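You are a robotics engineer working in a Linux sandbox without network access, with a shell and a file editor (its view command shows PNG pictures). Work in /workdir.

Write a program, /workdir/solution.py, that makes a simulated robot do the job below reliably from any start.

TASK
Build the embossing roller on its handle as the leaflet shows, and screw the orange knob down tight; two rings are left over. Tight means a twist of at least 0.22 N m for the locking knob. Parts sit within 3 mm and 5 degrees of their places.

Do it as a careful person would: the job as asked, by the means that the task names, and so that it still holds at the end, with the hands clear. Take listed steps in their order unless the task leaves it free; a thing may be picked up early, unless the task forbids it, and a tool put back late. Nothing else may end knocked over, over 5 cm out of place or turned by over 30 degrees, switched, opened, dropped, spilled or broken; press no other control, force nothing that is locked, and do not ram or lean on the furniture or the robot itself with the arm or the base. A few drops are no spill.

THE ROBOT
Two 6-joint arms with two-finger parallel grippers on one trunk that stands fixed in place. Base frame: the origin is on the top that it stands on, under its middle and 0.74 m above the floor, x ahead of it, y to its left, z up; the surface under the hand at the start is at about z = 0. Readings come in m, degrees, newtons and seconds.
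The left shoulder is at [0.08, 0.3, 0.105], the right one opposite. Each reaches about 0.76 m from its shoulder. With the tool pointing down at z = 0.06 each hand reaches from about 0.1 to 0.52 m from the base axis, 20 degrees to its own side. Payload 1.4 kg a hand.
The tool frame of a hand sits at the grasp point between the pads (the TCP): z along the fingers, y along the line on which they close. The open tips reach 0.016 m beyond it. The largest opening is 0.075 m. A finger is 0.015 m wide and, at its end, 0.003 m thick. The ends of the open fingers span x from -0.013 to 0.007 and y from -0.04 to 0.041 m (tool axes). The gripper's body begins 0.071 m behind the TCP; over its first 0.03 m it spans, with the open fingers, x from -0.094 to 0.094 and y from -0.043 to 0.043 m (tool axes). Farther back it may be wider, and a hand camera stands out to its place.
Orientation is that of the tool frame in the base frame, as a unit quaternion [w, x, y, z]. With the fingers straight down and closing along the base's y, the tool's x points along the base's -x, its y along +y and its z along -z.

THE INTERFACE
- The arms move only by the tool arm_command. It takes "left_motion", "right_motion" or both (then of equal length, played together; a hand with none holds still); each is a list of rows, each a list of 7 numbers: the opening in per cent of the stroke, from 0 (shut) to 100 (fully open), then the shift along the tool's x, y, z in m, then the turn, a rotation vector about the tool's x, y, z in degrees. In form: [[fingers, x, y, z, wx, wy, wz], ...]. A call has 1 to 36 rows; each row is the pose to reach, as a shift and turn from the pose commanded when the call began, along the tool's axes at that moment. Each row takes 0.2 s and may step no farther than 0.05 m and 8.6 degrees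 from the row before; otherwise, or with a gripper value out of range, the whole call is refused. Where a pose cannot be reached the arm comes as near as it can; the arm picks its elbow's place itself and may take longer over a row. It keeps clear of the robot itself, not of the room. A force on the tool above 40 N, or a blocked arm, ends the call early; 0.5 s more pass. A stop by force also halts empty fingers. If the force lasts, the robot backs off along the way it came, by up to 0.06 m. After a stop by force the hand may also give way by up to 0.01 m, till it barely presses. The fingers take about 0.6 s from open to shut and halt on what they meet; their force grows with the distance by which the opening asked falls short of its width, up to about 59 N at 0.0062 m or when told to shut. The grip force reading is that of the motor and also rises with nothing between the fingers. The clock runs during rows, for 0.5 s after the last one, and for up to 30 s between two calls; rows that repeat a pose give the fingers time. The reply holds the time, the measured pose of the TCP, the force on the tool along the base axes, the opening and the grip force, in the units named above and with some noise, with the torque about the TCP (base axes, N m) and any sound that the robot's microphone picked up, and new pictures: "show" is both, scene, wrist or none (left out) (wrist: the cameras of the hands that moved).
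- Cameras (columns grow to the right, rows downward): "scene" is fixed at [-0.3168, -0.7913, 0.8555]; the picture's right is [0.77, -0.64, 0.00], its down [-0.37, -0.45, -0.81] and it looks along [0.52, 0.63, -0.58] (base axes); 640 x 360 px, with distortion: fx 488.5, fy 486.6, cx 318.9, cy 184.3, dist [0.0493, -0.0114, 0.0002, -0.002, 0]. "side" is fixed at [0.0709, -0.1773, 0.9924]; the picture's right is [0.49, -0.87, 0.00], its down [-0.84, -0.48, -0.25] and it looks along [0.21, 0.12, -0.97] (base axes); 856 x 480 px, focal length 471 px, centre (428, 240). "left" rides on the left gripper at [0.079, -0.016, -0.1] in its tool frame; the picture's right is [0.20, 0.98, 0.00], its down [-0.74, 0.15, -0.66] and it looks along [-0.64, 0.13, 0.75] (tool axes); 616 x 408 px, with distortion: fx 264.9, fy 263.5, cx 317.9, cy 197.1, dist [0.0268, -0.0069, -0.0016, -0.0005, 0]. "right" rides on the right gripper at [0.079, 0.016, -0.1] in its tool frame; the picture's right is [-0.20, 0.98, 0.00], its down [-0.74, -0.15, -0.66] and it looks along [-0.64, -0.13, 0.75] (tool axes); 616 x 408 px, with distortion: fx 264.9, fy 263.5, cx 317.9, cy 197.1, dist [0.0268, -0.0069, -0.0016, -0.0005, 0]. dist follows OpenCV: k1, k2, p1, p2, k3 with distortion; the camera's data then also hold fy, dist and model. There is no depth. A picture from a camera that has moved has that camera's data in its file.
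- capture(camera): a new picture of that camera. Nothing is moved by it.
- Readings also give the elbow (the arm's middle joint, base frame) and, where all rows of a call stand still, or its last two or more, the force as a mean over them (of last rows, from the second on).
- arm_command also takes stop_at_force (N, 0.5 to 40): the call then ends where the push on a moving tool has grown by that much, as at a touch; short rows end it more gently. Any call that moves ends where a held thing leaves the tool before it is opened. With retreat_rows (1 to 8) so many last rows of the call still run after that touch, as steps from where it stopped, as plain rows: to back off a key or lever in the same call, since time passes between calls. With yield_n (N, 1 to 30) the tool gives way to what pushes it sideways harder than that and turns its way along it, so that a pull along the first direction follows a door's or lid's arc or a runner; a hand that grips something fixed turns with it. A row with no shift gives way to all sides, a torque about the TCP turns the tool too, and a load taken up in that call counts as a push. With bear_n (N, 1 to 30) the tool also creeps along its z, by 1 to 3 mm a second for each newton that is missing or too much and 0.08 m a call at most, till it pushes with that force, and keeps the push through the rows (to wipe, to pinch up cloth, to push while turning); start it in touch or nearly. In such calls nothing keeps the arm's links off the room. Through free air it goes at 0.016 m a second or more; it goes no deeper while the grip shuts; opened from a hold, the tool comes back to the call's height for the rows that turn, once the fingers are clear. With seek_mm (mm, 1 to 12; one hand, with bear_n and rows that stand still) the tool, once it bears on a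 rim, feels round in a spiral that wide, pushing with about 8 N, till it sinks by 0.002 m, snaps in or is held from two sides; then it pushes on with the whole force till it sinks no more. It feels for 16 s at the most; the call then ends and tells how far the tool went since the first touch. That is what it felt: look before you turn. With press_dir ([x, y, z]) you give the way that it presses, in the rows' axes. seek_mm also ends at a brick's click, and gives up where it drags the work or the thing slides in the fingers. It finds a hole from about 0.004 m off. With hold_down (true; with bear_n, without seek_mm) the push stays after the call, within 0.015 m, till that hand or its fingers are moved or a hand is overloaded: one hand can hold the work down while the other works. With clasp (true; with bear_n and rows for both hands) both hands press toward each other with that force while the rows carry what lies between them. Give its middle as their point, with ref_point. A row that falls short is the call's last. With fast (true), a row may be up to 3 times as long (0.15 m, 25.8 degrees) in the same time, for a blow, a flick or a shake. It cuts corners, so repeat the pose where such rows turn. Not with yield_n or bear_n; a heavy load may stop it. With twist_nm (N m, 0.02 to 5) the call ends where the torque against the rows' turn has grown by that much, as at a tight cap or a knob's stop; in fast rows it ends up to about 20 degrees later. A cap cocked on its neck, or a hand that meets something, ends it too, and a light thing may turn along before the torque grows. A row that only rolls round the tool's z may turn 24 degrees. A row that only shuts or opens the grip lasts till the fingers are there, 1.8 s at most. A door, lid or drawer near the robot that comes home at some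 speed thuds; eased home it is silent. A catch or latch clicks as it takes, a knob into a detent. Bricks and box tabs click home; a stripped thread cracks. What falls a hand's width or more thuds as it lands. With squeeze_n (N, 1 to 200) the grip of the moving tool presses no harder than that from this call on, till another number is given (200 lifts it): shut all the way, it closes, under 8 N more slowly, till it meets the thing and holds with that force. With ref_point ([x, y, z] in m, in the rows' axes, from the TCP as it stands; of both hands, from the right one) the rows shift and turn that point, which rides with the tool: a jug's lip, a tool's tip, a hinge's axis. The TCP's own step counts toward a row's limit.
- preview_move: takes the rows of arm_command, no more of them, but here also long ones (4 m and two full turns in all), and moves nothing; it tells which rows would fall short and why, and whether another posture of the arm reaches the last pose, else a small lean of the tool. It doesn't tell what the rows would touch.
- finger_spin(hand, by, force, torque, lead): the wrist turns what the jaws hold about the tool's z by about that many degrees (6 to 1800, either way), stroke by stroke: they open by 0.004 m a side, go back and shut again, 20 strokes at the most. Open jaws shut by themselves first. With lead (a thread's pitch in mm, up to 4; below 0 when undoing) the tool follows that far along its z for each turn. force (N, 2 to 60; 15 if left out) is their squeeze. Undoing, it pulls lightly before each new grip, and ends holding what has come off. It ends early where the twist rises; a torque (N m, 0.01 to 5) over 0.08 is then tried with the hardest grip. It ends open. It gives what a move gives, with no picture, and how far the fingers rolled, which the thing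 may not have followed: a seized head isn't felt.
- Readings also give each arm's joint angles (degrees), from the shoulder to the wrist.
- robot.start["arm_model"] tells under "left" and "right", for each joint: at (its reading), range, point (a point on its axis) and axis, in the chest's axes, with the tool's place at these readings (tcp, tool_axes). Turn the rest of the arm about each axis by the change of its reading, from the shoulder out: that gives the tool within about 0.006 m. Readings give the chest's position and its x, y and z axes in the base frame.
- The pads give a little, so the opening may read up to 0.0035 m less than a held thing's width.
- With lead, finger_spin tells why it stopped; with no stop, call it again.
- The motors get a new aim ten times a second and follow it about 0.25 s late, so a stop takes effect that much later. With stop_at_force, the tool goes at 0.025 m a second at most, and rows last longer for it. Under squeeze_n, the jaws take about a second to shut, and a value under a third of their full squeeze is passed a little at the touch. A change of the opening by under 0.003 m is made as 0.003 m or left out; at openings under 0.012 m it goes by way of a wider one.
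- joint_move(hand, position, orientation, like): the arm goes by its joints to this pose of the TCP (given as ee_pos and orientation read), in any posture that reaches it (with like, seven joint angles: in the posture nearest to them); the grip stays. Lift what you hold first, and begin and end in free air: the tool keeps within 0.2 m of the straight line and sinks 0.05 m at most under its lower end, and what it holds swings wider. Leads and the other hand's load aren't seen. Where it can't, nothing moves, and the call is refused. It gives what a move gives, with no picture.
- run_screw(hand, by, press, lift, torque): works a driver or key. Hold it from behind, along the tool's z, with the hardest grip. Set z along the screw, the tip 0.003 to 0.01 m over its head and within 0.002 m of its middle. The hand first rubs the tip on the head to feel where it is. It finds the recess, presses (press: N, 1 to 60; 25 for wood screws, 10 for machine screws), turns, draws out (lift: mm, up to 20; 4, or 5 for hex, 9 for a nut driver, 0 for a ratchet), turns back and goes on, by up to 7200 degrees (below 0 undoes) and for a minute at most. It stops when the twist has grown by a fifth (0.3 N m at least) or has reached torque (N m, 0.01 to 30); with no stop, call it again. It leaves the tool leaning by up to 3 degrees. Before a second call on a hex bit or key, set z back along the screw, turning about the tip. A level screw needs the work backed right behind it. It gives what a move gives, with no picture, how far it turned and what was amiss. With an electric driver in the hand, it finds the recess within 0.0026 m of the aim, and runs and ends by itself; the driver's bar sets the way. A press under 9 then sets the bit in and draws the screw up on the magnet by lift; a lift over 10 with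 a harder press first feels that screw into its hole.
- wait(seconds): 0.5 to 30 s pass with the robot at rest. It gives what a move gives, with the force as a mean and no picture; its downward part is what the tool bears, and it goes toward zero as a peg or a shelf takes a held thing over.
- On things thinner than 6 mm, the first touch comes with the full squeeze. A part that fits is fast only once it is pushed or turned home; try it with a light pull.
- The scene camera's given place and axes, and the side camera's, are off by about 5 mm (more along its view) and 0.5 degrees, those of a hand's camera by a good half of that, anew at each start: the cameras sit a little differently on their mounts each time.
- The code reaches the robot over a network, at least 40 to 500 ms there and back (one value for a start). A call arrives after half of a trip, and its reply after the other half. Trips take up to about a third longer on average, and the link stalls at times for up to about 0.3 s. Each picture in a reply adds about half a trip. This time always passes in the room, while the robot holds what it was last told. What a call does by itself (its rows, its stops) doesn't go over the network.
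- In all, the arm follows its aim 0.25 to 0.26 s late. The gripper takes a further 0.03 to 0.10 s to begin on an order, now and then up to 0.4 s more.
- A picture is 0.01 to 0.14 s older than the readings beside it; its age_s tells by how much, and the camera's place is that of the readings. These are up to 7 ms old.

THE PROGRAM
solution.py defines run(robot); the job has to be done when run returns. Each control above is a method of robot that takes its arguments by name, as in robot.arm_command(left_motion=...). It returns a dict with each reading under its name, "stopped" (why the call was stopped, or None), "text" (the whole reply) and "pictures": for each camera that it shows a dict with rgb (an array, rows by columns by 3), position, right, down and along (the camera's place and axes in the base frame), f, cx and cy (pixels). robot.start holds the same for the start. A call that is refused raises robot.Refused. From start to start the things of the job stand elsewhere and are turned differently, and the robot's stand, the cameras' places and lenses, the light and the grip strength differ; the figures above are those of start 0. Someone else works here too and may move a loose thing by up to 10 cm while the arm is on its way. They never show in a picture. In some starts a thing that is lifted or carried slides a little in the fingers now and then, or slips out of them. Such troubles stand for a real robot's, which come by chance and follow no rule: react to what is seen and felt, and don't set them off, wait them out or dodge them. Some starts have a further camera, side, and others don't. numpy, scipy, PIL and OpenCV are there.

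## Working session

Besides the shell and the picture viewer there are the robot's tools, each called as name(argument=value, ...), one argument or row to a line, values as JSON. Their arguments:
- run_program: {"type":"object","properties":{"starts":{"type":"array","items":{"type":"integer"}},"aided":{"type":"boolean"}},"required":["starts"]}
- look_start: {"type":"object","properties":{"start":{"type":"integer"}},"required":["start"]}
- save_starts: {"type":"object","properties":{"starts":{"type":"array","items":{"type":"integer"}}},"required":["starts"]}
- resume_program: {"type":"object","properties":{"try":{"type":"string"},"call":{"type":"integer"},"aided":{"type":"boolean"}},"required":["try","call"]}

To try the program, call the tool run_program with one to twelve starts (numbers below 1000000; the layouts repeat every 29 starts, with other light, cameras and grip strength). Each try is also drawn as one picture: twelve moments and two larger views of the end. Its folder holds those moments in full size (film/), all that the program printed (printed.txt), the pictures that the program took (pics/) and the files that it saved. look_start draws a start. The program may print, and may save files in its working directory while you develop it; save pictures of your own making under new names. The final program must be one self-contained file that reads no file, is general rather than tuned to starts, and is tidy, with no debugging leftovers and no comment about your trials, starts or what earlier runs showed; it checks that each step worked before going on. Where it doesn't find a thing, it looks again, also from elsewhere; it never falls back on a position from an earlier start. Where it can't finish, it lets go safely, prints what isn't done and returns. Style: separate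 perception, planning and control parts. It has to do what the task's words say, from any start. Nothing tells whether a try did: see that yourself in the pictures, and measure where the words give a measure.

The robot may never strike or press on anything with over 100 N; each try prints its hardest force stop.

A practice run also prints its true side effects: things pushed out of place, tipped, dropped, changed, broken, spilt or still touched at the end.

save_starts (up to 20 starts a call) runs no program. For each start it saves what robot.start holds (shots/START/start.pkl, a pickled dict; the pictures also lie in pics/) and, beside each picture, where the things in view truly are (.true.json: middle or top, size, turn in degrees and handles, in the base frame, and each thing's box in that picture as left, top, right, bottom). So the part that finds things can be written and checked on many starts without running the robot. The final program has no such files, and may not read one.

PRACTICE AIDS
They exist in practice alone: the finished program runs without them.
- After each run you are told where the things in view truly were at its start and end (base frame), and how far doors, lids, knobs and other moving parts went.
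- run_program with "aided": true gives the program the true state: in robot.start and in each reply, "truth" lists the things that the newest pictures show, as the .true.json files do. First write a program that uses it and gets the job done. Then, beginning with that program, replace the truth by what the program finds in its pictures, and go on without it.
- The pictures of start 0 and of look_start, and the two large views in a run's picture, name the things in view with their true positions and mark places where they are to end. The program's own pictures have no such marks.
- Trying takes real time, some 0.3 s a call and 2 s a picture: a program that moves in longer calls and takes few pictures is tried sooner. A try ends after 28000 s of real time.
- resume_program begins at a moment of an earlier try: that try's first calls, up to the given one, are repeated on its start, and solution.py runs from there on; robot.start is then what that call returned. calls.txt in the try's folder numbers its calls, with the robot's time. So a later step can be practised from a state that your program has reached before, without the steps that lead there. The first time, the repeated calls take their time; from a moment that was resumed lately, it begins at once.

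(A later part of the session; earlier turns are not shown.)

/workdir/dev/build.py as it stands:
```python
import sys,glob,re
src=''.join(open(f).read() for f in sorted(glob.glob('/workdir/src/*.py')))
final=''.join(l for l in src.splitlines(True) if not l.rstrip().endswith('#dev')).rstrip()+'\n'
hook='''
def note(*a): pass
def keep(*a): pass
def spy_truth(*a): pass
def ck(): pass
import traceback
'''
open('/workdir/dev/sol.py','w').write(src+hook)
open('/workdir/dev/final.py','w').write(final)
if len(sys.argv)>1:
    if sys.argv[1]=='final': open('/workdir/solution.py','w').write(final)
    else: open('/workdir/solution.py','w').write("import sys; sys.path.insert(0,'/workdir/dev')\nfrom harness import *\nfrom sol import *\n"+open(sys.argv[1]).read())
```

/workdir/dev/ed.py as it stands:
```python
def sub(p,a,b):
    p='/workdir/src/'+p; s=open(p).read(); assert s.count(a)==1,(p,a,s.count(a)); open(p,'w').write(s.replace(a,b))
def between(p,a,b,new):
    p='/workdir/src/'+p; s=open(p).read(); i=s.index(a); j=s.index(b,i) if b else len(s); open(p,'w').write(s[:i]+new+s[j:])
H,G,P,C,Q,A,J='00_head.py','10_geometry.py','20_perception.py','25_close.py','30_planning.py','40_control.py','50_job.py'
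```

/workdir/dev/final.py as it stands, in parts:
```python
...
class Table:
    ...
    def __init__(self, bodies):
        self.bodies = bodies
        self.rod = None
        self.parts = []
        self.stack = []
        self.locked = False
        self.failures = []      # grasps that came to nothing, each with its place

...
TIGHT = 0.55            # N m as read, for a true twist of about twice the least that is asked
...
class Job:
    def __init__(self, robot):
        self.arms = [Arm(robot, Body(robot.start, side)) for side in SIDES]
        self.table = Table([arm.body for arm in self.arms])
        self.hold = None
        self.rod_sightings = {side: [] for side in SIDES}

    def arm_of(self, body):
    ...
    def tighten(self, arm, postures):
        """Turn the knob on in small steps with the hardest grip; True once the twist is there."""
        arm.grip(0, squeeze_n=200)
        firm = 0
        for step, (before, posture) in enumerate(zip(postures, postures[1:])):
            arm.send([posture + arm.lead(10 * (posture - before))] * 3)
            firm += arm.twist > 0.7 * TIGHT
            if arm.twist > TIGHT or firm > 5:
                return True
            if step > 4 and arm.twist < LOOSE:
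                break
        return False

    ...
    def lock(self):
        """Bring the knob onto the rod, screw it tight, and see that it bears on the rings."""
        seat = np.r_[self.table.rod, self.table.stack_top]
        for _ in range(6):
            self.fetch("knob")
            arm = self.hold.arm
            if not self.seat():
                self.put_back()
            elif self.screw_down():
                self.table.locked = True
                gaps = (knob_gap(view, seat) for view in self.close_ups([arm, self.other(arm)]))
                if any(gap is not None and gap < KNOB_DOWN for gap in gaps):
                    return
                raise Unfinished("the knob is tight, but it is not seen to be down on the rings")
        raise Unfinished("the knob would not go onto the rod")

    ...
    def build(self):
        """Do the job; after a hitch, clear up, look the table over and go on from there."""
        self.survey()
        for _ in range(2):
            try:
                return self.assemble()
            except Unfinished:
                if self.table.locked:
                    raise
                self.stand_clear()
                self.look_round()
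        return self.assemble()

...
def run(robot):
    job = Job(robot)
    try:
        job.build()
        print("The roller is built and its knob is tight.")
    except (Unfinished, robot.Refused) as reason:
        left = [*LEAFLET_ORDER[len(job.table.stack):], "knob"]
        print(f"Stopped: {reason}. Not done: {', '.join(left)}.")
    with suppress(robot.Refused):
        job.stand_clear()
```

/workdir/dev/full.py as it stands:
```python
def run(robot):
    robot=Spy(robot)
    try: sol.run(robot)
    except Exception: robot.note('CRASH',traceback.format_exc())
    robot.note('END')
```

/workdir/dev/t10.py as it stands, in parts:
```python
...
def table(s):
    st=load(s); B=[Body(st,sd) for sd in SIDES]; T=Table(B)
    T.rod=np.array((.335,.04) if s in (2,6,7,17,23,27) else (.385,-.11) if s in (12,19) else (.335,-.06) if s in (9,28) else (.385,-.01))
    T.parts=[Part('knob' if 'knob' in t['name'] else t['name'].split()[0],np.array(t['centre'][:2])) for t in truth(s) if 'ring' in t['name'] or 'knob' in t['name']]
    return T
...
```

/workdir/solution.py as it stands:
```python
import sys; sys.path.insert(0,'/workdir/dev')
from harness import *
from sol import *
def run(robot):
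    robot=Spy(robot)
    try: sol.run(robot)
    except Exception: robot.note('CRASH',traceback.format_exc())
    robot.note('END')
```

View /workdir/dev/m.png

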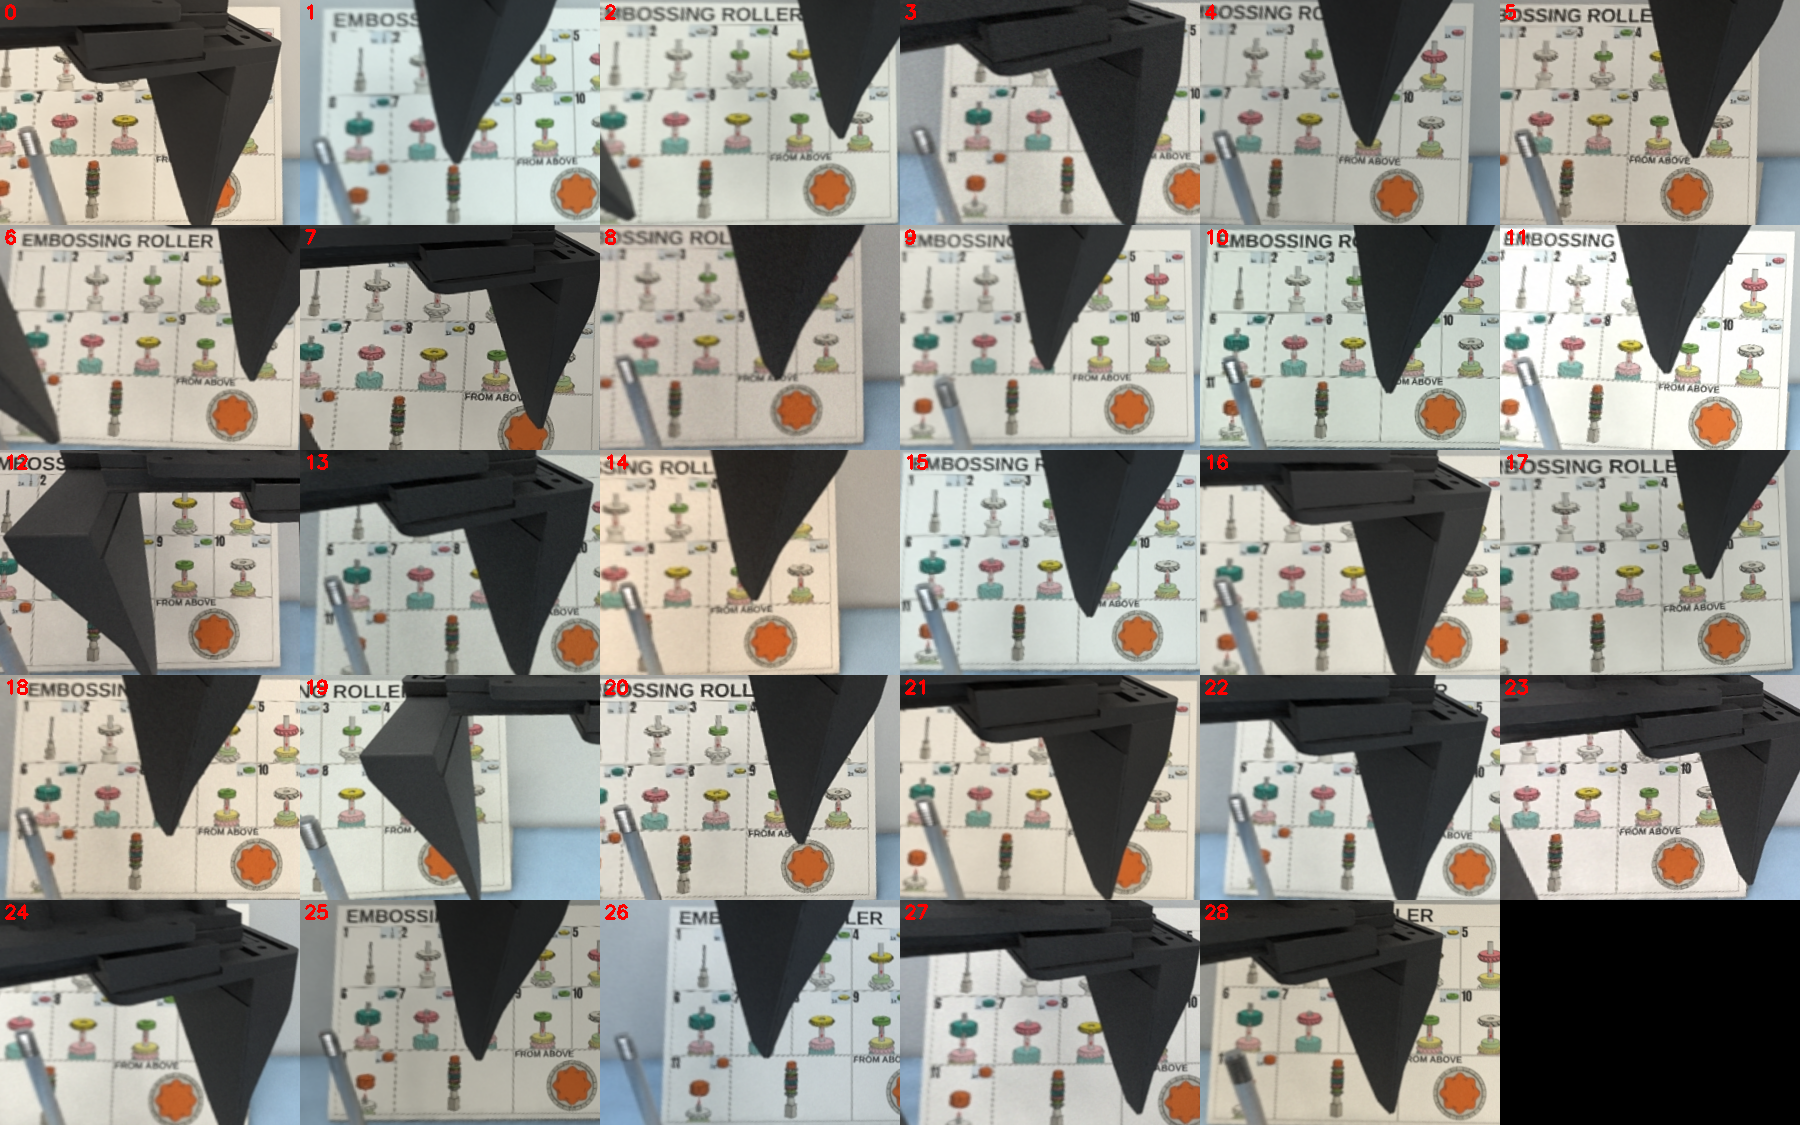

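```bash
cd /workdir/dev; tail -12 ../runs/023_start99/calls.txt | cut -c1-200; cat > e_8.py <<'EOF'
from ed import *
sub(J,'''            if arm.twist > TIGHT or firm > 5:
                return True
''','''            if arm.twist > TIGHT or firm > 5:
                self.twist = arm.twist
                return True
''')
sub(J,'''        self.hold = None
        self.rod_sightings''','''        self.hold = None
        self.twist = None       # with which the knob was tightened
        self.rod_sightings''')
sub(J,'''                self.table.locked = True
''','')
sub(J,'''                if self.table.locked:
''','''                if self.twist is not None:
''')
sub(Q,'''        self.locked = False
''','')
sub(J,'''        print("The roller is built and its knob is tight.")''','''        print(f"The roller is built and its knob is tight; the twist read {job.twist:.2f} N m.")''')
EOF
python3 e_8.py; python3 build.py final; cd ..; python3 -c "import solution"; grep -n "locked" solution.py; sed -n '/^    def tighten/,$p' solution.py
```

```text
557 1248.5 s arm_command
558 1249.7 s arm_command
559 1251.0 s arm_command
560 1252.2 s arm_command
561 1253.3 s arm_command
562 1254.5 s arm_command
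563 1257.1 s arm_command
564 1261.0 s arm_command
565 1261.8 s arm_command
566 1263.2 s arm_command
567 1267.2 s arm_command
568 1268.2 s arm_command
    def tighten(self, arm, postures):
        """Turn the knob on in small steps with the hardest grip; True once the twist is there."""
        arm.grip(0, squeeze_n=200)
        firm = 0
        for step, (before, posture) in enumerate(zip(postures, postures[1:])):
            arm.send([posture + arm.lead(10 * (posture - before))] * 3)
            firm += arm.twist > 0.7 * TIGHT
            if arm.twist > TIGHT or firm > 5:
                self.twist = arm.twist
                return True
            if step > 4 and arm.twist < LOOSE:
                break
        return False

    def screw_down(self):
        """Turn the seated knob in strokes about the rod until it is tight; False if it has come off."""
        arm, foot = self.hold.arm, self.hold.foot()
        self.park(self.other(arm))
        turning, start = self.table.sweep(arm.body, foot[:2], foot[2] - 0.004, self.hold.pitch)
        returning = np.array([arm.shifted(posture, 0.003 * UP) for posture in turning[::-1]])
        arm.follow(turning[start:])
        self.hold, snug = None, False
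        for _ in range(int(MOST_TURNS * 360 / (SWEEP_STEP * (len(turning) - 1)))):
            arm.grip(opening_for("knob"))
            at = min(np.linalg.norm(returning - arm.q, axis=1).argmin(), len(returning) - 2)
            arm.swing(returning[at:])
            if snug:
                if self.tighten(arm, turning):
                    arm.relax()
                    self.let_go(arm, "knob")
                    return True
                snug = arm.twist > LOOSE
            elif arm.grip(0, squeeze_n=TURNING_GRIP) > 1.3 * KINDS["knob"].radius:
                snug = bool(arm.swing(turning, twist_nm=0.2)) or arm.twist > LOOSE
            else:
                self.let_go(arm, "knob")
                return False
        self.let_go(arm, "knob")
        raise Unfinished("the knob turns without getting tight")

    def lock(self):
        """Bring the knob onto the rod, screw it tight, and see that it bears on the rings."""
        seat = np.r_[self.table.rod, self.table.stack_top]
        for _ in range(6):
            self.fetch("knob")
            arm = self.hold.arm
            if not self.seat():
                self.put_back()
            elif self.screw_down():
                gaps = (knob_gap(view, seat) for view in self.close_ups([arm, self.other(arm)]))
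                if any(gap is not None and gap < KNOB_DOWN for gap in gaps):
                    return
                raise Unfinished("the knob is tight, but it is not seen to be down on the rings")
        raise Unfinished("the knob would not go onto the rod")

    # ------------------------------------------------------------------- in all

    def assemble(self):
        self.free_the_back()
        for kind in LEAFLET_ORDER[len(self.table.stack):]:
            self.mount(kind)
        self.lock()

    def build(self):
        """Do the job; after a hitch, clear up, look the table over and go on from there."""
        self.survey()
        for _ in range(2):
            try:
                return self.assemble()
            except Unfinished:
                if self.twist is not None:
                    raise
                self.stand_clear()
                self.look_round()
        return self.assemble()

    def stand_clear(self):
        """Put down what is held, and take the open hands away."""
        if self.hold:
            with suppress(Unfinished):
                self.put_back()
        for arm in self.arms:
            if not (self.hold and self.hold.arm is arm):
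                arm.grip(STROKE)
            if self.table.rod is not None:
                with suppress(Unfinished):
                    self.park(arm)


def run(robot):
    job = Job(robot)
    try:
        job.build()
        print(f"The roller is built and its knob is tight; the twist read {job.twist:.2f} N m.")
    except (Unfinished, robot.Refused) as reason:
        left = [*LEAFLET_ORDER[len(job.table.stack):], "knob"]
        print(f"Stopped: {reason}. Not done: {', '.join(left)}.")
    with suppress(robot.Refused):
        job.stand_clear()
```

run_program(
  starts=[203,205,207,209,212,215,218,220,222,226,228,231],
  aided=false,
)

```text
start 203: the program ran to its end; ended at 1316 s after 629 calls; force stops 0; side effects: none; picture: runs/024_start203/film.png
truly, at the start (base frame, m): zigzag ring middle [0.362, -0.143, 0.005], turned 32.0 degrees; spacer ring middle [0.261, 0.094, 0.005], turned 97.0 degrees; stitch ring middle [0.242, -0.246, 0.005], turned -2.0 degrees; pearl ring middle [0.436, 0.278, 0.006], turned -29.0 degrees; fluted ring middle [0.478, 0.118, 0.01], turned 127.0 degrees; pearl ring middle [0.129, -0.121, 0.006], turned 123.0 degrees; stitch ring middle [0.352, 0.097, 0.005], turned -166.0 degrees; spacer ring middle [0.44, -0.106, 0.005], turned 146.0 degrees; zigzag ring middle [0.29, 0.235, 0.005], turned -5.0 degrees; locking knob middle [0.297, 0.004, 0.012], turned -50.0 degrees; rope ring middle [0.445, -0.224, 0.006], turned 63.0 degrees; l-letter tile middle [0.404, 0.396, 0.011], turned -97.0 degrees; rope ring middle [0.449, 0.197, 0.006], turned 100.0 degrees; y-letter tile middle [0.338, 0.396, 0.011], turned 179.0 degrees; y-letter tile middle [0.464, 0.393, 0.011], turned 98.0 degrees; i-letter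 tile middle [0.4, 0.448, 0.011], turned 178.0 degrees
truly, at the end (base frame, m): zigzag ring middle [0.385, -0.01, 0.092], turned 44.0 degrees; spacer ring middle [0.385, -0.01, 0.101], turned 100.0 degrees; stitch ring middle [0.385, -0.01, 0.163], turned 59.0 degrees; pearl ring middle [0.385, -0.01, 0.121], turned -77.0 degrees; fluted ring middle [0.385, -0.01, 0.137], turned 104.0 degrees; pearl ring middle [0.385, -0.01, 0.153], turned 156.0 degrees; stitch ring middle [0.385, -0.01, 0.11], turned -164.0 degrees; spacer ring middle [0.385, -0.01, 0.172], turned 156.0 degrees; zigzag ring middle [0.385, -0.01, 0.182], turned -41.0 degrees; locking knob middle [0.385, -0.01, 0.198], turned -103.0 degrees; h-letter tile middle [0.272, 0.392, 0.011], turned -89.0 degrees; v-letter tile middle [0.277, 0.45, 0.011], turned 93.0 degrees; y-letter tile middle [0.338, 0.396, 0.011], turned 179.0 degrees; b-letter tile middle [0.338, 0.45, 0.011], turned -97.0 degrees; l-letter tile middle [0.404, 0.396, 0.011], turned -97.0 degrees; i-letter tile middle [0.4, 0.448, 0.011], turned 178.0 degrees
The roller is built and its knob is tight; the twist read 0.58 N m.

start 205: the program ran to its end; ended at 1428 s after 604 calls; force stops 0; side effects: none; picture: runs/024_start205/film.png
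truly, at the start (base frame, m): zigzag ring middle [0.333, -0.067, 0.005], turned -88.0 degrees; spacer ring middle [0.194, 0.133, 0.005], turned 119.0 degrees; stitch ring middle [0.249, -0.216, 0.005], turned -62.0 degrees; pearl ring middle [0.324, 0.318, 0.006], turned -154.0 degrees; fluted ring middle [0.416, 0.15, 0.01], turned -151.0 degrees; pearl ring middle [0.272, 0.029, 0.006], turned -83.0 degrees; stitch ring middle [0.313, 0.176, 0.005], turned -48.0 degrees; spacer ring middle [0.414, -0.055, 0.005], turned 84.0 degrees; zigzag ring middle [0.151, 0.234, 0.005], turned -59.0 degrees; locking knob middle [0.193, 0.051, 0.012], turned -68.0 degrees; rope ring middle [0.399, 0.247, 0.006], turned 100.0 degrees; rope ring middle [0.395, -0.174, 0.006], turned 63.0 degrees; y-letter tile middle [0.414, 0.443, 0.011], turned 98.0 degrees; l-letter tile middle [0.354, 0.446, 0.011], turned -97.0 degrees; y-letter tile middle [0.288, 0.446, 0.011], turned 179.0 degrees; p-letter tile middle [0.419, 0.498, 0.011], turned 0.0 degrees
truly, at the end (base frame, m): zigzag ring middle [0.335, 0.04, 0.182], turned -60.0 degrees; spacer ring middle [0.335, 0.04, 0.172], turned 91.0 degrees; stitch ring middle [0.335, 0.04, 0.163], turned -39.0 degrees; pearl ring middle [0.335, 0.04, 0.121], turned 155.0 degrees; fluted ring middle [0.335, 0.04, 0.137], turned -176.0 degrees; pearl ring middle [0.335, 0.04, 0.153], turned -52.0 degrees; stitch ring middle [0.335, 0.04, 0.11], turned -69.0 degrees; spacer ring middle [0.335, 0.041, 0.101], turned 96.0 degrees; zigzag ring middle [0.335, 0.04, 0.092], turned -129.0 degrees; locking knob middle [0.335, 0.04, 0.198], turned -120.0 degrees; y-letter tile middle [0.288, 0.446, 0.011], turned 179.0 degrees; h-letter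 tile middle [0.222, 0.442, 0.011], turned -89.0 degrees; l-letter tile middle [0.354, 0.446, 0.011], turned -97.0 degrees; b-letter tile middle [0.288, 0.5, 0.011], turned -97.0 degrees; v-letter tile middle [0.227, 0.5, 0.011], turned 93.0 degrees; i-letter tile middle [0.35, 0.498, 0.011], turned 178.0 degrees
The roller is built and its knob is tight; the twist read 0.61 N m.

start 207: the program ran to its end; ended at 1339 s after 605 calls; force stops 0; side effects: none; picture: runs/024_start207/film.png
truly, at the start (base frame, m): zigzag ring middle [0.266, -0.055, 0.005], turned -147.0 degrees; spacer ring middle [0.225, 0.096, 0.005], turned 107.0 degrees; stitch ring middle [0.35, -0.189, 0.005], turned -133.0 degrees; pearl ring middle [0.36, 0.181, 0.006], turned -137.0 degrees; fluted ring middle [0.465, 0.09, 0.01], turned -128.0 degrees; pearl ring middle [0.173, -0.13, 0.006], turned 20.0 degrees; stitch ring middle [0.354, 0.092, 0.005], turned 23.0 degrees; spacer ring middle [0.432, -0.144, 0.005], turned -176.0 degrees; zigzag ring middle [0.258, 0.202, 0.005], turned -24.0 degrees; locking knob middle [0.268, 0.015, 0.012], turned 83.0 degrees; rope ring middle [0.445, -0.224, 0.006], turned 63.0 degrees; l-letter tile middle [0.404, 0.396, 0.011], turned -97.0 degrees; rope ring middle [0.449, 0.197, 0.006], turned 100.0 degrees; y-letter tile middle [0.338, 0.396, 0.011], turned 179.0 degrees; y-letter tile middle [0.464, 0.393, 0.011], turned 98.0 degrees; i-letter tile middle [0.4, 0.448, 0.011], turned 178.0 degrees
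truly, at the end (base frame, m): zigzag ring middle [0.385, -0.01, 0.092], turned -156.0 degrees; spacer ring middle [0.385, -0.01, 0.172], turned 81.0 degrees; stitch ring middle [0.385, -0.01, 0.11], turned -113.0 degrees; pearl ring middle [0.385, -0.01, 0.121], turned -164.0 degrees; fluted ring middle [0.384, -0.01, 0.137], turned -145.0 degrees; pearl ring middle [0.384, -0.01, 0.153], turned 51.0 degrees; stitch ring middle [0.384, -0.01, 0.163], turned 34.0 degrees; spacer ring middle [0.385, -0.01, 0.101], turned -161.0 degrees; zigzag ring middle [0.384, -0.01, 0.182], turned -12.0 degrees; locking knob middle [0.385, -0.01, 0.198], turned 79.0 degrees; h-letter tile middle [0.272, 0.392, 0.011], turned -89.0 degrees; v-letter tile middle [0.277, 0.45, 0.011], turned 93.0 degrees; y-letter tile middle [0.338, 0.396, 0.011], turned 179.0 degrees; b-letter tile middle [0.338, 0.45, 0.011], turned -97.0 degrees; l-letter tile middle [0.404, 0.396, 0.011], turned -97.0 degrees; i-letter tile middle [0.4, 0.448, 0.011], turned 178.0 degrees
The roller is built and its knob is tight; the twist read 0.59 N m.

start 209: the program ran to its end; ended at 1331 s after 594 calls; force stops 0; side effects: none; picture: runs/024_start209/film.png
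truly, at the start (base frame, m): zigzag ring middle [0.19, 0.027, 0.005], turned 87.0 degrees; spacer ring middle [0.263, 0.197, 0.005], turned 107.0 degrees; stitch ring middle [0.281, -0.173, 0.005], turned -68.0 degrees; pearl ring middle [0.242, 0.335, 0.006], turned 8.0 degrees; fluted ring middle [0.385, 0.141, 0.01], turned -100.0 degrees; pearl ring middle [0.188, -0.085, 0.006], turned -129.0 degrees; stitch ring middle [0.245, 0.098, 0.005], turned -104.0 degrees; spacer ring middle [0.432, -0.053, 0.005], turned -127.0 degrees; zigzag ring middle [0.158, 0.144, 0.005], turned 25.0 degrees; locking knob middle [0.298, -0.248, 0.012], turned 162.0 degrees; rope ring middle [0.399, 0.247, 0.006], turned 100.0 degrees; rope ring middle [0.395, -0.174, 0.006], turned 63.0 degrees; y-letter tile middle [0.414, 0.443, 0.011], turned 98.0 degrees; l-letter tile middle [0.354, 0.446, 0.011], turned -97.0 degrees; y-letter tile middle [0.288, 0.446, 0.011], turned 179.0 degrees; p-letter tile middle [0.419, 0.498, 0.011], turned 0.0 degrees
truly, at the end (base frame, m): zigzag ring middle [0.335, 0.04, 0.182], turned 135.0 degrees; spacer ring middle [0.335, 0.04, 0.172], turned 86.0 degrees; stitch ring middle [0.335, 0.04, 0.163], turned -32.0 degrees; pearl ring middle [0.335, 0.04, 0.121], turned -7.0 degrees; fluted ring middle [0.335, 0.04, 0.137], turned -117.0 degrees; pearl ring middle [0.335, 0.04, 0.153], turned -126.0 degrees; stitch ring middle [0.335, 0.04, 0.11], turned -101.0 degrees; spacer ring middle [0.335, 0.04, 0.101], turned -108.0 degrees; zigzag ring middle [0.335, 0.04, 0.092], turned -13.0 degrees; locking knob middle [0.335, 0.04, 0.198], turned 172.0 degrees; y-letter tile middle [0.288, 0.446, 0.011], turned 179.0 degrees; h-letter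 tile middle [0.222, 0.442, 0.011], turned -89.0 degrees; b-letter tile middle [0.288, 0.5, 0.011], turned -97.0 degrees; v-letter tile middle [0.227, 0.5, 0.011], turned 93.0 degrees; l-letter tile middle [0.354, 0.446, 0.011], turned -97.0 degrees; i-letter tile middle [0.35, 0.498, 0.011], turned 178.0 degrees
The roller is built and its knob is tight; the twist read 0.56 N m.

start 212: the program ran to its end; ended at 1504 s after 594 calls; force stops 0; side effects: none; picture: runs/024_start212/film.png
truly, at the start (base frame, m): zigzag ring middle [0.228, -0.121, 0.005], turned -106.0 degrees; spacer ring middle [0.127, -0.011, 0.005], turned 142.0 degrees; stitch ring middle [0.259, -0.196, 0.005], turned -98.0 degrees; pearl ring middle [0.315, 0.09, 0.006], turned 170.0 degrees; fluted ring middle [0.446, 0.046, 0.01], turned -135.0 degrees; pearl ring middle [0.138, -0.099, 0.006], turned -34.0 degrees; stitch ring middle [0.232, -0.001, 0.005], turned -14.0 degrees; spacer ring middle [0.454, -0.152, 0.005], turned -3.0 degrees; zigzag ring middle [0.239, 0.207, 0.005], turned 18.0 degrees; locking knob middle [0.392, -0.111, 0.012], turned 102.0 degrees; y-letter tile middle [0.414, 0.343, 0.011], turned 98.0 degrees; l-letter tile middle [0.354, 0.346, 0.011], turned -97.0 degrees; rope ring middle [0.395, -0.274, 0.006], turned 63.0 degrees; p-letter tile middle [0.419, 0.398, 0.011], turned 0.0 degrees; i-letter tile middle [0.35, 0.398, 0.011], turned 178.0 degrees; y-letter tile middle [0.288, 0.346, 0.011], turned 179.0 degrees
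truly, at the end (base frame, m): zigzag ring middle [0.336, -0.06, 0.092], turned -89.0 degrees; spacer ring middle [0.335, -0.06, 0.172], turned 83.0 degrees; stitch ring middle [0.335, -0.06, 0.163], turned -56.0 degrees; pearl ring middle [0.335, -0.06, 0.121], turned 153.0 degrees; fluted ring middle [0.335, -0.06, 0.137], turned -177.0 degrees; pearl ring middle [0.335, -0.06, 0.153], turned -9.0 degrees; stitch ring middle [0.336, -0.06, 0.11], turned -8.0 degrees; spacer ring middle [0.335, -0.06, 0.101], turned 37.0 degrees; zigzag ring middle [0.335, -0.06, 0.182], turned -13.0 degrees; locking knob middle [0.335, -0.06, 0.198], turned 119.0 degrees; b-letter tile middle [0.288, 0.4, 0.011], turned -97.0 degrees; i-letter tile middle [0.35, 0.398, 0.011], turned 178.0 degrees; y-letter tile middle [0.288, 0.346, 0.011], turned 179.0 degrees; v-letter tile middle [0.227, 0.4, 0.011], turned 93.0 degrees; l-letter tile middle [0.354, 0.346, 0.011], turned -97.0 degrees; h-letter tile middle [0.222, 0.342, 0.011], turned -89.0 degrees
The roller is built and its knob is tight; the twist read 0.59 N m.

start 215: the program ran to its end; ended at 1423 s after 603 calls; force stops 0; side effects: none; picture: runs/024_start215/film.png
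truly, at the start (base frame, m): zigzag ring middle [0.29, -0.183, 0.005], turned 74.0 degrees; spacer ring middle [0.38, 0.029, 0.005], turned 84.0 degrees; stitch ring middle [0.36, -0.322, 0.005], turned -13.0 degrees; pearl ring middle [0.371, 0.143, 0.006], turned 92.0 degrees; fluted ring middle [0.483, -0.026, 0.01], turned 36.0 degrees; pearl ring middle [0.259, -0.292, 0.006], turned -178.0 degrees; stitch ring middle [0.327, -0.049, 0.005], turned -10.0 degrees; spacer ring middle [0.469, -0.224, 0.005], turned -70.0 degrees; zigzag ring middle [0.33, 0.228, 0.005], turned -46.0 degrees; locking knob middle [0.278, -0.115, 0.012], turned 84.0 degrees; l-letter tile middle [0.404, 0.296, 0.011], turned -97.0 degrees; i-letter tile middle [0.4, 0.348, 0.011], turned 178.0 degrees; y-letter tile middle [0.338, 0.296, 0.011], turned 179.0 degrees; y-letter tile middle [0.464, 0.293, 0.011], turned 98.0 degrees; rope ring middle [0.445, -0.324, 0.006], turned 63.0 degrees; b-letter tile middle [0.338, 0.35, 0.011], turned -97.0 degrees
truly, at the end (base frame, m): zigzag ring middle [0.385, -0.11, 0.092], turned 45.0 degrees; spacer ring middle [0.385, -0.11, 0.172], turned 63.0 degrees; stitch ring middle [0.385, -0.11, 0.11], turned 17.0 degrees; pearl ring middle [0.385, -0.11, 0.153], turned -13.0 degrees; fluted ring middle [0.385, -0.11, 0.137], turned 60.0 degrees; pearl ring middle [0.385, -0.11, 0.121], turned -125.0 degrees; stitch ring middle [0.385, -0.11, 0.163], turned 54.0 degrees; spacer ring middle [0.385, -0.11, 0.101], turned -53.0 degrees; zigzag ring middle [0.385, -0.11, 0.182], turned -95.0 degrees; locking knob middle [0.385, -0.11, 0.198], turned 83.0 degrees; v-letter tile middle [0.277, 0.35, 0.011], turned 93.0 degrees; b-letter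 tile middle [0.338, 0.35, 0.011], turned -97.0 degrees; icing stamp middle [0.365, 0.5, 0.017], turned -90.0 degrees; rope ring middle [0.445, -0.324, 0.006], turned 63.0 degrees; y-letter tile middle [0.464, 0.293, 0.011], turned 98.0 degrees; roller handle middle [0.385, -0.11, 0.103], turned -91.0 degrees
The roller is built and its knob is tight; the twist read 0.59 N m.

start 218: the program ran to its end; ended at 1295 s after 586 calls; force stops 0; side effects: none; picture: runs/024_start218/film.png
truly, at the start (base frame, m): zigzag ring middle [0.279, -0.084, 0.005], turned 66.0 degrees; spacer ring middle [0.219, 0.078, 0.005], turned 159.0 degrees; stitch ring middle [0.301, -0.218, 0.005], turned 164.0 degrees; pearl ring middle [0.376, 0.316, 0.006], turned 80.0 degrees; fluted ring middle [0.464, 0.108, 0.01], turned -152.0 degrees; pearl ring middle [0.154, -0.052, 0.006], turned -94.0 degrees; stitch ring middle [0.241, 0.013, 0.005], turned -10.0 degrees; spacer ring middle [0.374, -0.112, 0.005], turned -52.0 degrees; zigzag ring middle [0.308, 0.23, 0.005], turned 59.0 degrees; locking knob middle [0.475, -0.004, 0.012], turned -122.0 degrees; rope ring middle [0.445, -0.224, 0.006], turned 63.0 degrees; l-letter tile middle [0.404, 0.396, 0.011], turned -97.0 degrees; rope ring middle [0.449, 0.197, 0.006], turned 100.0 degrees; y-letter tile middle [0.338, 0.396, 0.011], turned 179.0 degrees; y-letter tile middle [0.464, 0.393, 0.011], turned 98.0 degrees; i-letter tile middle [0.4, 0.448, 0.011], turned 178.0 degrees
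truly, at the end (base frame, m): zigzag ring middle [0.386, -0.01, 0.092], turned 60.0 degrees; spacer ring middle [0.385, -0.01, 0.172], turned 127.0 degrees; stitch ring middle [0.385, -0.01, 0.163], turned -176.0 degrees; pearl ring middle [0.385, -0.01, 0.153], turned -1.0 degrees; fluted ring middle [0.385, -0.01, 0.137], turned -173.0 degrees; pearl ring middle [0.385, -0.01, 0.121], turned -64.0 degrees; stitch ring middle [0.385, -0.01, 0.11], turned -31.0 degrees; spacer ring middle [0.385, -0.01, 0.101], turned -35.0 degrees; zigzag ring middle [0.385, -0.01, 0.182], turned 25.0 degrees; locking knob middle [0.385, -0.01, 0.198], turned -168.0 degrees; h-letter tile middle [0.272, 0.392, 0.011], turned -89.0 degrees; v-letter tile middle [0.277, 0.45, 0.011], turned 93.0 degrees; y-letter tile middle [0.338, 0.396, 0.011], turned 179.0 degrees; b-letter tile middle [0.338, 0.45, 0.011], turned -97.0 degrees; l-letter tile middle [0.404, 0.396, 0.011], turned -97.0 degrees; i-letter tile middle [0.4, 0.448, 0.011], turned 178.0 degrees
The roller is built and its knob is tight; the twist read 0.52 N m.

start 220: the program ran to its end; ended at 1657 s after 711 calls; force stops 0; side effects: none; picture: runs/024_start220/film.png
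truly, at the start (base frame, m): zigzag ring middle [0.37, -0.088, 0.005], turned -6.0 degrees; spacer ring middle [0.321, 0.239, 0.005], turned -162.0 degrees; stitch ring middle [0.314, -0.152, 0.005], turned 177.0 degrees; pearl ring middle [0.33, 0.322, 0.006], turned 120.0 degrees; fluted ring middle [0.418, 0.108, 0.01], turned -86.0 degrees; pearl ring middle [0.216, -0.09, 0.006], turned -178.0 degrees; stitch ring middle [0.311, 0.124, 0.005], turned -66.0 degrees; spacer ring middle [0.416, -0.011, 0.005], turned -58.0 degrees; zigzag ring middle [0.126, 0.114, 0.005], turned 14.0 degrees; locking knob middle [0.23, 0.04, 0.012], turned -114.0 degrees; rope ring middle [0.399, 0.247, 0.006], turned 100.0 degrees; rope ring middle [0.395, -0.174, 0.006], turned 63.0 degrees; y-letter tile middle [0.414, 0.443, 0.011], turned 98.0 degrees; l-letter tile middle [0.354, 0.446, 0.011], turned -97.0 degrees; y-letter tile middle [0.288, 0.446, 0.011], turned 179.0 degrees; p-letter tile middle [0.419, 0.498, 0.011], turned 0.0 degrees
truly, at the end (base frame, m): zigzag ring middle [0.335, 0.04, 0.092], turned 11.0 degrees; spacer ring middle [0.335, 0.04, 0.101], turned 164.0 degrees; stitch ring middle [0.335, 0.04, 0.11], turned -106.0 degrees; pearl ring middle [0.335, 0.04, 0.153], turned 70.0 degrees; fluted ring middle [0.335, 0.04, 0.137], turned -92.0 degrees; pearl ring middle [0.335, 0.04, 0.121], turned -155.0 degrees; stitch ring middle [0.335, 0.04, 0.163], turned -46.0 degrees; spacer ring middle [0.335, 0.04, 0.172], turned -59.0 degrees; zigzag ring middle [0.335, 0.04, 0.182], turned -13.0 degrees; locking knob middle [0.335, 0.04, 0.198], turned -147.0 degrees; y-letter tile middle [0.288, 0.446, 0.011], turned 179.0 degrees; h-letter tile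 middle [0.222, 0.442, 0.011], turned -89.0 degrees; l-letter tile middle [0.354, 0.446, 0.011], turned -97.0 degrees; b-letter tile middle [0.288, 0.5, 0.011], turned -97.0 degrees; v-letter tile middle [0.227, 0.5, 0.011], turned 93.0 degrees; i-letter tile middle [0.35, 0.498, 0.011], turned 178.0 degrees
The roller is built and its knob is tight; the twist read 0.68 N m.

start 222: the program ran to its end; ended at 1187 s after 560 calls; force stops 0; side effects: none; picture: runs/024_start222/film.png
truly, at the start (base frame, m): zigzag ring middle [0.29, -0.145, 0.005], turned -73.0 degrees; spacer ring middle [0.35, 0.085, 0.005], turned 116.0 degrees; stitch ring middle [0.324, -0.233, 0.005], turned 178.0 degrees; pearl ring middle [0.266, 0.082, 0.006], turned -140.0 degrees; fluted ring middle [0.439, 0.006, 0.01], turned -103.0 degrees; pearl ring middle [0.203, -0.202, 0.006], turned -45.0 degrees; stitch ring middle [0.363, 0.019, 0.005], turned -91.0 degrees; spacer ring middle [0.422, -0.231, 0.005], turned 54.0 degrees; zigzag ring middle [0.225, 0.165, 0.005], turned 24.0 degrees; locking knob middle [0.194, -0.408, 0.012], turned 4.0 degrees; l-letter tile middle [0.404, 0.296, 0.011], turned -97.0 degrees; i-letter tile middle [0.4, 0.348, 0.011], turned 178.0 degrees; y-letter tile middle [0.338, 0.296, 0.011], turned 179.0 degrees; y-letter tile middle [0.464, 0.293, 0.011], turned 98.0 degrees; rope ring middle [0.445, -0.324, 0.006], turned 63.0 degrees; b-letter tile middle [0.338, 0.35, 0.011], turned -97.0 degrees
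truly, at the end (base frame, m): zigzag ring middle [0.385, -0.11, 0.092], turned -72.0 degrees; spacer ring middle [0.385, -0.11, 0.172], turned 92.0 degrees; stitch ring middle [0.385, -0.11, 0.11], turned -169.0 degrees; pearl ring middle [0.385, -0.11, 0.121], turned -172.0 degrees; fluted ring middle [0.385, -0.11, 0.137], turned -110.0 degrees; pearl ring middle [0.385, -0.11, 0.153], turned -10.0 degrees; stitch ring middle [0.385, -0.11, 0.163], turned -108.0 degrees; spacer ring middle [0.385, -0.11, 0.101], turned 73.0 degrees; zigzag ring middle [0.385, -0.11, 0.182], turned -15.0 degrees; locking knob middle [0.385, -0.11, 0.198], turned 98.0 degrees; v-letter tile middle [0.277, 0.35, 0.011], turned 93.0 degrees; b-letter tile middle [0.338, 0.35, 0.011], turned -97.0 degrees; h-letter tile middle [0.272, 0.292, 0.011], turned -89.0 degrees; y-letter tile middle [0.338, 0.296, 0.011], turned 179.0 degrees; icing stamp middle [0.365, 0.5, 0.017], turned -90.0 degrees; i-letter tile middle [0.4, 0.348, 0.011], turned 178.0 degrees
The roller is built and its knob is tight; the twist read 0.62 N m.

start 226: the program ran to its end; ended at 1367 s after 581 calls; force stops 0; side effects: none; picture: runs/024_start226/film.png
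truly, at the start (base frame, m): zigzag ring middle [0.226, -0.088, 0.005], turned 162.0 degrees; spacer ring middle [0.176, 0.072, 0.005], turned -27.0 degrees; stitch ring middle [0.421, -0.268, 0.005], turned 171.0 degrees; pearl ring middle [0.305, 0.26, 0.006], turned -153.0 degrees; fluted ring middle [0.414, 0.128, 0.01], turned -126.0 degrees; pearl ring middle [0.138, -0.122, 0.006], turned -73.0 degrees; stitch ring middle [0.287, 0.137, 0.005], turned -145.0 degrees; spacer ring middle [0.437, 0.036, 0.005], turned 32.0 degrees; zigzag ring middle [0.195, 0.228, 0.005], turned 29.0 degrees; locking knob middle [0.208, -0.018, 0.012], turned 58.0 degrees; rope ring middle [0.399, 0.247, 0.006], turned 100.0 degrees; rope ring middle [0.395, -0.174, 0.006], turned 63.0 degrees; y-letter tile middle [0.414, 0.443, 0.011], turned 98.0 degrees; l-letter tile middle [0.354, 0.446, 0.011], turned -97.0 degrees; y-letter tile middle [0.288, 0.446, 0.011], turned 179.0 degrees; p-letter tile middle [0.419, 0.498, 0.011], turned 0.0 degrees
truly, at the end (base frame, m): zigzag ring middle [0.335, 0.039, 0.092], turned -176.0 degrees; spacer ring middle [0.335, 0.039, 0.101], turned -48.0 degrees; stitch ring middle [0.335, 0.04, 0.11], turned -146.0 degrees; pearl ring middle [0.335, 0.04, 0.153], turned 171.0 degrees; fluted ring middle [0.335, 0.04, 0.137], turned -144.0 degrees; pearl ring middle [0.335, 0.04, 0.121], turned -42.0 degrees; stitch ring middle [0.335, 0.04, 0.163], turned -144.0 degrees; spacer ring middle [0.335, 0.04, 0.172], turned 29.0 degrees; zigzag ring middle [0.335, 0.04, 0.182], turned 14.0 degrees; locking knob middle [0.335, 0.04, 0.198], turned 68.0 degrees; h-letter tile middle [0.222, 0.442, 0.011], turned -89.0 degrees; y-letter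 tile middle [0.288, 0.446, 0.011], turned 179.0 degrees; b-letter tile middle [0.288, 0.5, 0.011], turned -97.0 degrees; v-letter tile middle [0.227, 0.5, 0.011], turned 93.0 degrees; l-letter tile middle [0.354, 0.446, 0.011], turned -97.0 degrees; i-letter tile middle [0.35, 0.498, 0.011], turned 178.0 degrees
The roller is built and its knob is tight; the twist read 0.56 N m.

start 228: the program ran to its end; ended at 1259 s after 565 calls; force stops 0; side effects: none; picture: runs/024_start228/film.png
truly, at the start (base frame, m): zigzag ring middle [0.254, -0.017, 0.005], turned 113.0 degrees; spacer ring middle [0.217, 0.079, 0.005], turned 161.0 degrees; stitch ring middle [0.244, -0.237, 0.005], turned 159.0 degrees; pearl ring middle [0.364, 0.176, 0.006], turned 102.0 degrees; fluted ring middle [0.485, 0.118, 0.01], turned 172.0 degrees; pearl ring middle [0.221, -0.117, 0.006], turned -100.0 degrees; stitch ring middle [0.465, 0.039, 0.005], turned -177.0 degrees; spacer ring middle [0.501, -0.154, 0.005], turned -157.0 degrees; zigzag ring middle [0.257, 0.233, 0.005], turned 35.0 degrees; locking knob middle [0.415, -0.304, 0.012], turned -4.0 degrees; rope ring middle [0.445, -0.224, 0.006], turned 63.0 degrees; l-letter tile middle [0.404, 0.396, 0.011], turned -97.0 degrees; rope ring middle [0.449, 0.197, 0.006], turned 100.0 degrees; y-letter tile middle [0.338, 0.396, 0.011], turned 179.0 degrees; y-letter tile middle [0.464, 0.393, 0.011], turned 98.0 degrees; i-letter tile middle [0.4, 0.448, 0.011], turned 178.0 degrees
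truly, at the end (base frame, m): zigzag ring middle [0.385, -0.01, 0.092], turned 102.0 degrees; spacer ring middle [0.385, -0.01, 0.172], turned 165.0 degrees; stitch ring middle [0.385, -0.01, 0.11], turned -137.0 degrees; pearl ring middle [0.385, -0.01, 0.121], turned 83.0 degrees; fluted ring middle [0.385, -0.01, 0.137], turned 154.0 degrees; pearl ring middle [0.385, -0.01, 0.153], turned -72.0 degrees; stitch ring middle [0.385, -0.01, 0.163], turned -157.0 degrees; spacer ring middle [0.385, -0.01, 0.101], turned -120.0 degrees; zigzag ring middle [0.385, -0.01, 0.182], turned 53.0 degrees; locking knob middle [0.385, -0.01, 0.198], turned 28.0 degrees; h-letter tile middle [0.272, 0.392, 0.011], turned -89.0 degrees; v-letter tile middle [0.277, 0.45, 0.011], turned 93.0 degrees; y-letter tile middle [0.338, 0.396, 0.011], turned 179.0 degrees; b-letter tile middle [0.338, 0.45, 0.011], turned -97.0 degrees; l-letter tile middle [0.404, 0.396, 0.011], turned -97.0 degrees; i-letter tile middle [0.4, 0.448, 0.011], turned 178.0 degrees
The roller is built and its knob is tight; the twist read 0.56 N m.

start 231: the program ran to its end; ended at 1439 s after 617 calls; force stops 0; side effects: none; picture: runs/024_start231/film.png
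truly, at the start (base frame, m): zigzag ring middle [0.296, -0.14, 0.005], turned 71.0 degrees; spacer ring middle [0.138, -0.013, 0.005], turned -73.0 degrees; stitch ring middle [0.302, -0.218, 0.005], turned 177.0 degrees; pearl ring middle [0.186, 0.121, 0.006], turned 178.0 degrees; fluted ring middle [0.419, 0.074, 0.01], turned 68.0 degrees; pearl ring middle [0.196, -0.21, 0.006], turned 108.0 degrees; stitch ring middle [0.321, 0.033, 0.005], turned -31.0 degrees; spacer ring middle [0.445, -0.047, 0.005], turned 0.0 degrees; zigzag ring middle [0.368, 0.248, 0.005], turned -85.0 degrees; locking knob middle [0.216, -0.106, 0.012], turned 131.0 degrees; y-letter tile middle [0.414, 0.343, 0.011], turned 98.0 degrees; rope ring middle [0.395, -0.274, 0.006], turned 63.0 degrees; l-letter tile middle [0.354, 0.346, 0.011], turned -97.0 degrees; p-letter tile middle [0.419, 0.398, 0.011], turned 0.0 degrees; i-letter tile middle [0.35, 0.398, 0.011], turned 178.0 degrees; y-letter tile middle [0.288, 0.346, 0.011], turned 179.0 degrees
truly, at the end (base frame, m): zigzag ring middle [0.335, -0.06, 0.182], turned 46.0 degrees; spacer ring middle [0.335, -0.06, 0.101], turned -51.0 degrees; stitch ring middle [0.335, -0.06, 0.163], turned -168.0 degrees; pearl ring middle [0.335, -0.06, 0.121], turned 140.0 degrees; fluted ring middle [0.335, -0.06, 0.137], turned 44.0 degrees; pearl ring middle [0.335, -0.06, 0.153], turned 159.0 degrees; stitch ring middle [0.335, -0.06, 0.11], turned -10.0 degrees; spacer ring middle [0.335, -0.06, 0.172], turned -13.0 degrees; zigzag ring middle [0.335, -0.06, 0.092], turned -134.0 degrees; locking knob middle [0.335, -0.06, 0.198], turned 117.0 degrees; y-letter tile middle [0.288, 0.346, 0.011], turned 179.0 degrees;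 h-letter tile middle [0.222, 0.342, 0.011], turned -89.0 degrees; l-letter tile middle [0.354, 0.346, 0.011], turned -97.0 degrees; p-letter tile middle [0.419, 0.398, 0.011], turned 0.0 degrees; icing stamp middle [0.315, 0.55, 0.017], turned -90.0 degrees; rope ring middle [0.395, -0.274, 0.006], turned 63.0 degrees
The roller is built and its knob is tight; the twist read 0.43 N m.
```

View /workdir/runs/024_start231/film.png

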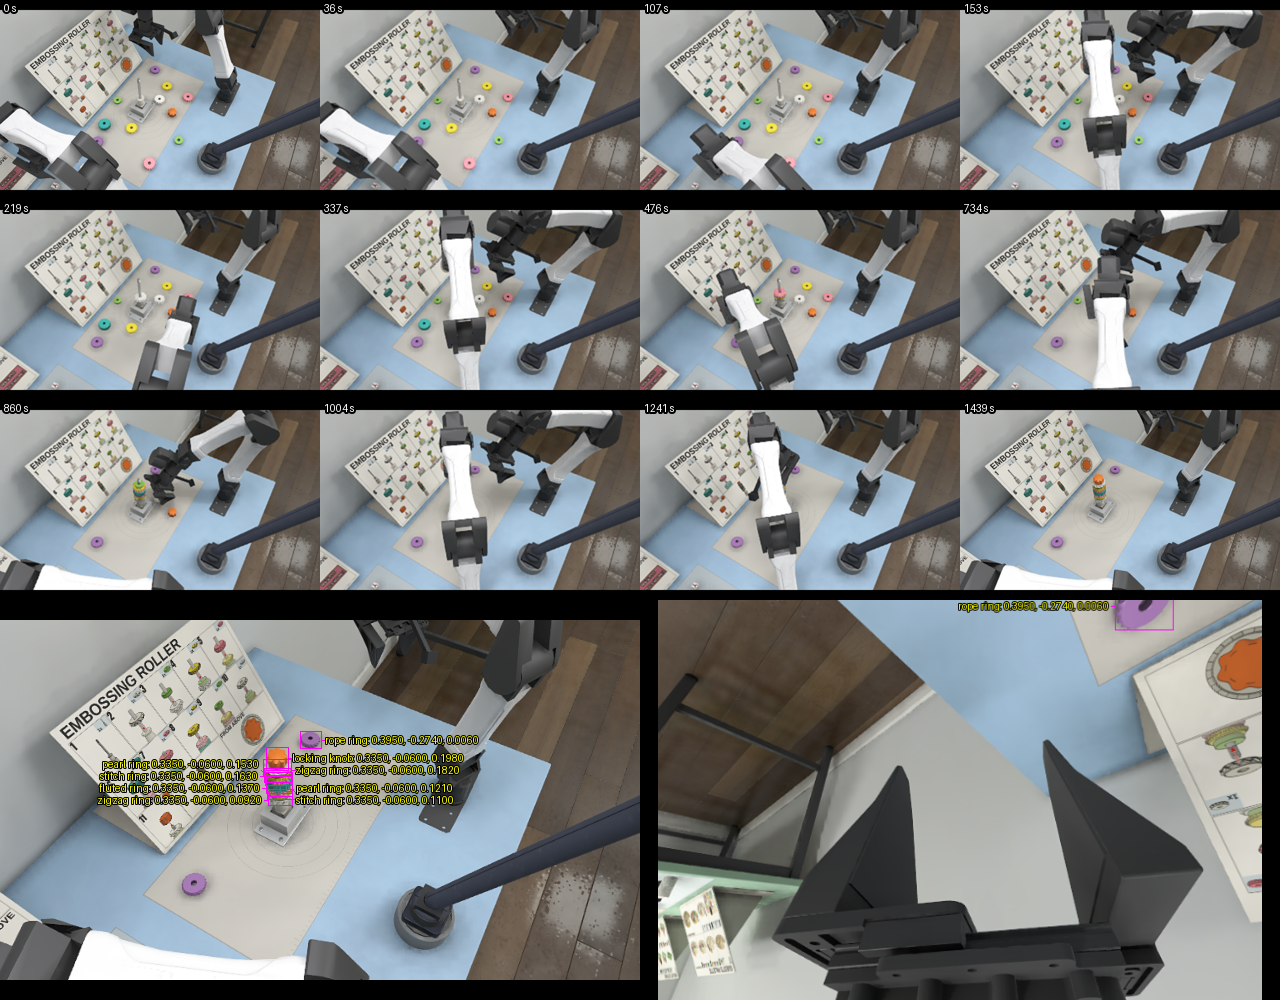

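```bash
cd /workdir; cp solution.py dev/solution_024.py; ls runs/024_start220; ls runs/024_start220/pics | head -4; cat runs/024_start220/pics/$(ls runs/024_start220/pics | grep json | sed -n 20p) | cut -c1-600; for d in runs/024_*; do echo -n "$d $(ls $d/pics | grep -c png) ; "; done; grep -c "torque grew" runs/024_start220/calls.txt; grep -v "s arm_command$" runs/024_*/calls.txt | cut -c1-160 | head -20
```

```text
calls.txt
film
film.png
pics
printed.txt
solution.py
000_left.json
000_left.png
000_right.json
000_right.png
{"position": [0.1101, 0.228, 0.2582], "right": [0.5601, 0.824, -0.0855], "down": [0.3842, -0.167, 0.908], "along": [0.734, -0.5415, -0.4101], "f": 264.9, "cx": 317.9, "cy": 197.1, "fy": 263.5, "dist": [0.0268, -0.0069, -0.0016, -0.0005, 0], "model": "radial", "age_s": 0.027}
runs/024_start203 134 ; runs/024_start205 132 ; runs/024_start207 137 ; runs/024_start209 126 ; runs/024_start212 128 ; runs/024_start215 122 ; runs/024_start218 122 ; runs/024_start220 167 ; runs/024_start222 119 ; runs/024_start226 127 ; runs/024_start228 124 ; runs/024_start231 133 ; 0
runs/024_start222/calls.txt:251 478.5 s joint_move
```

```bash
cd /workdir/dev; python3 build.py full.py; cat ../solution.py | head -3
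```

```text
import sys; sys.path.insert(0,'/workdir/dev')
from harness import *
from sol import *
```

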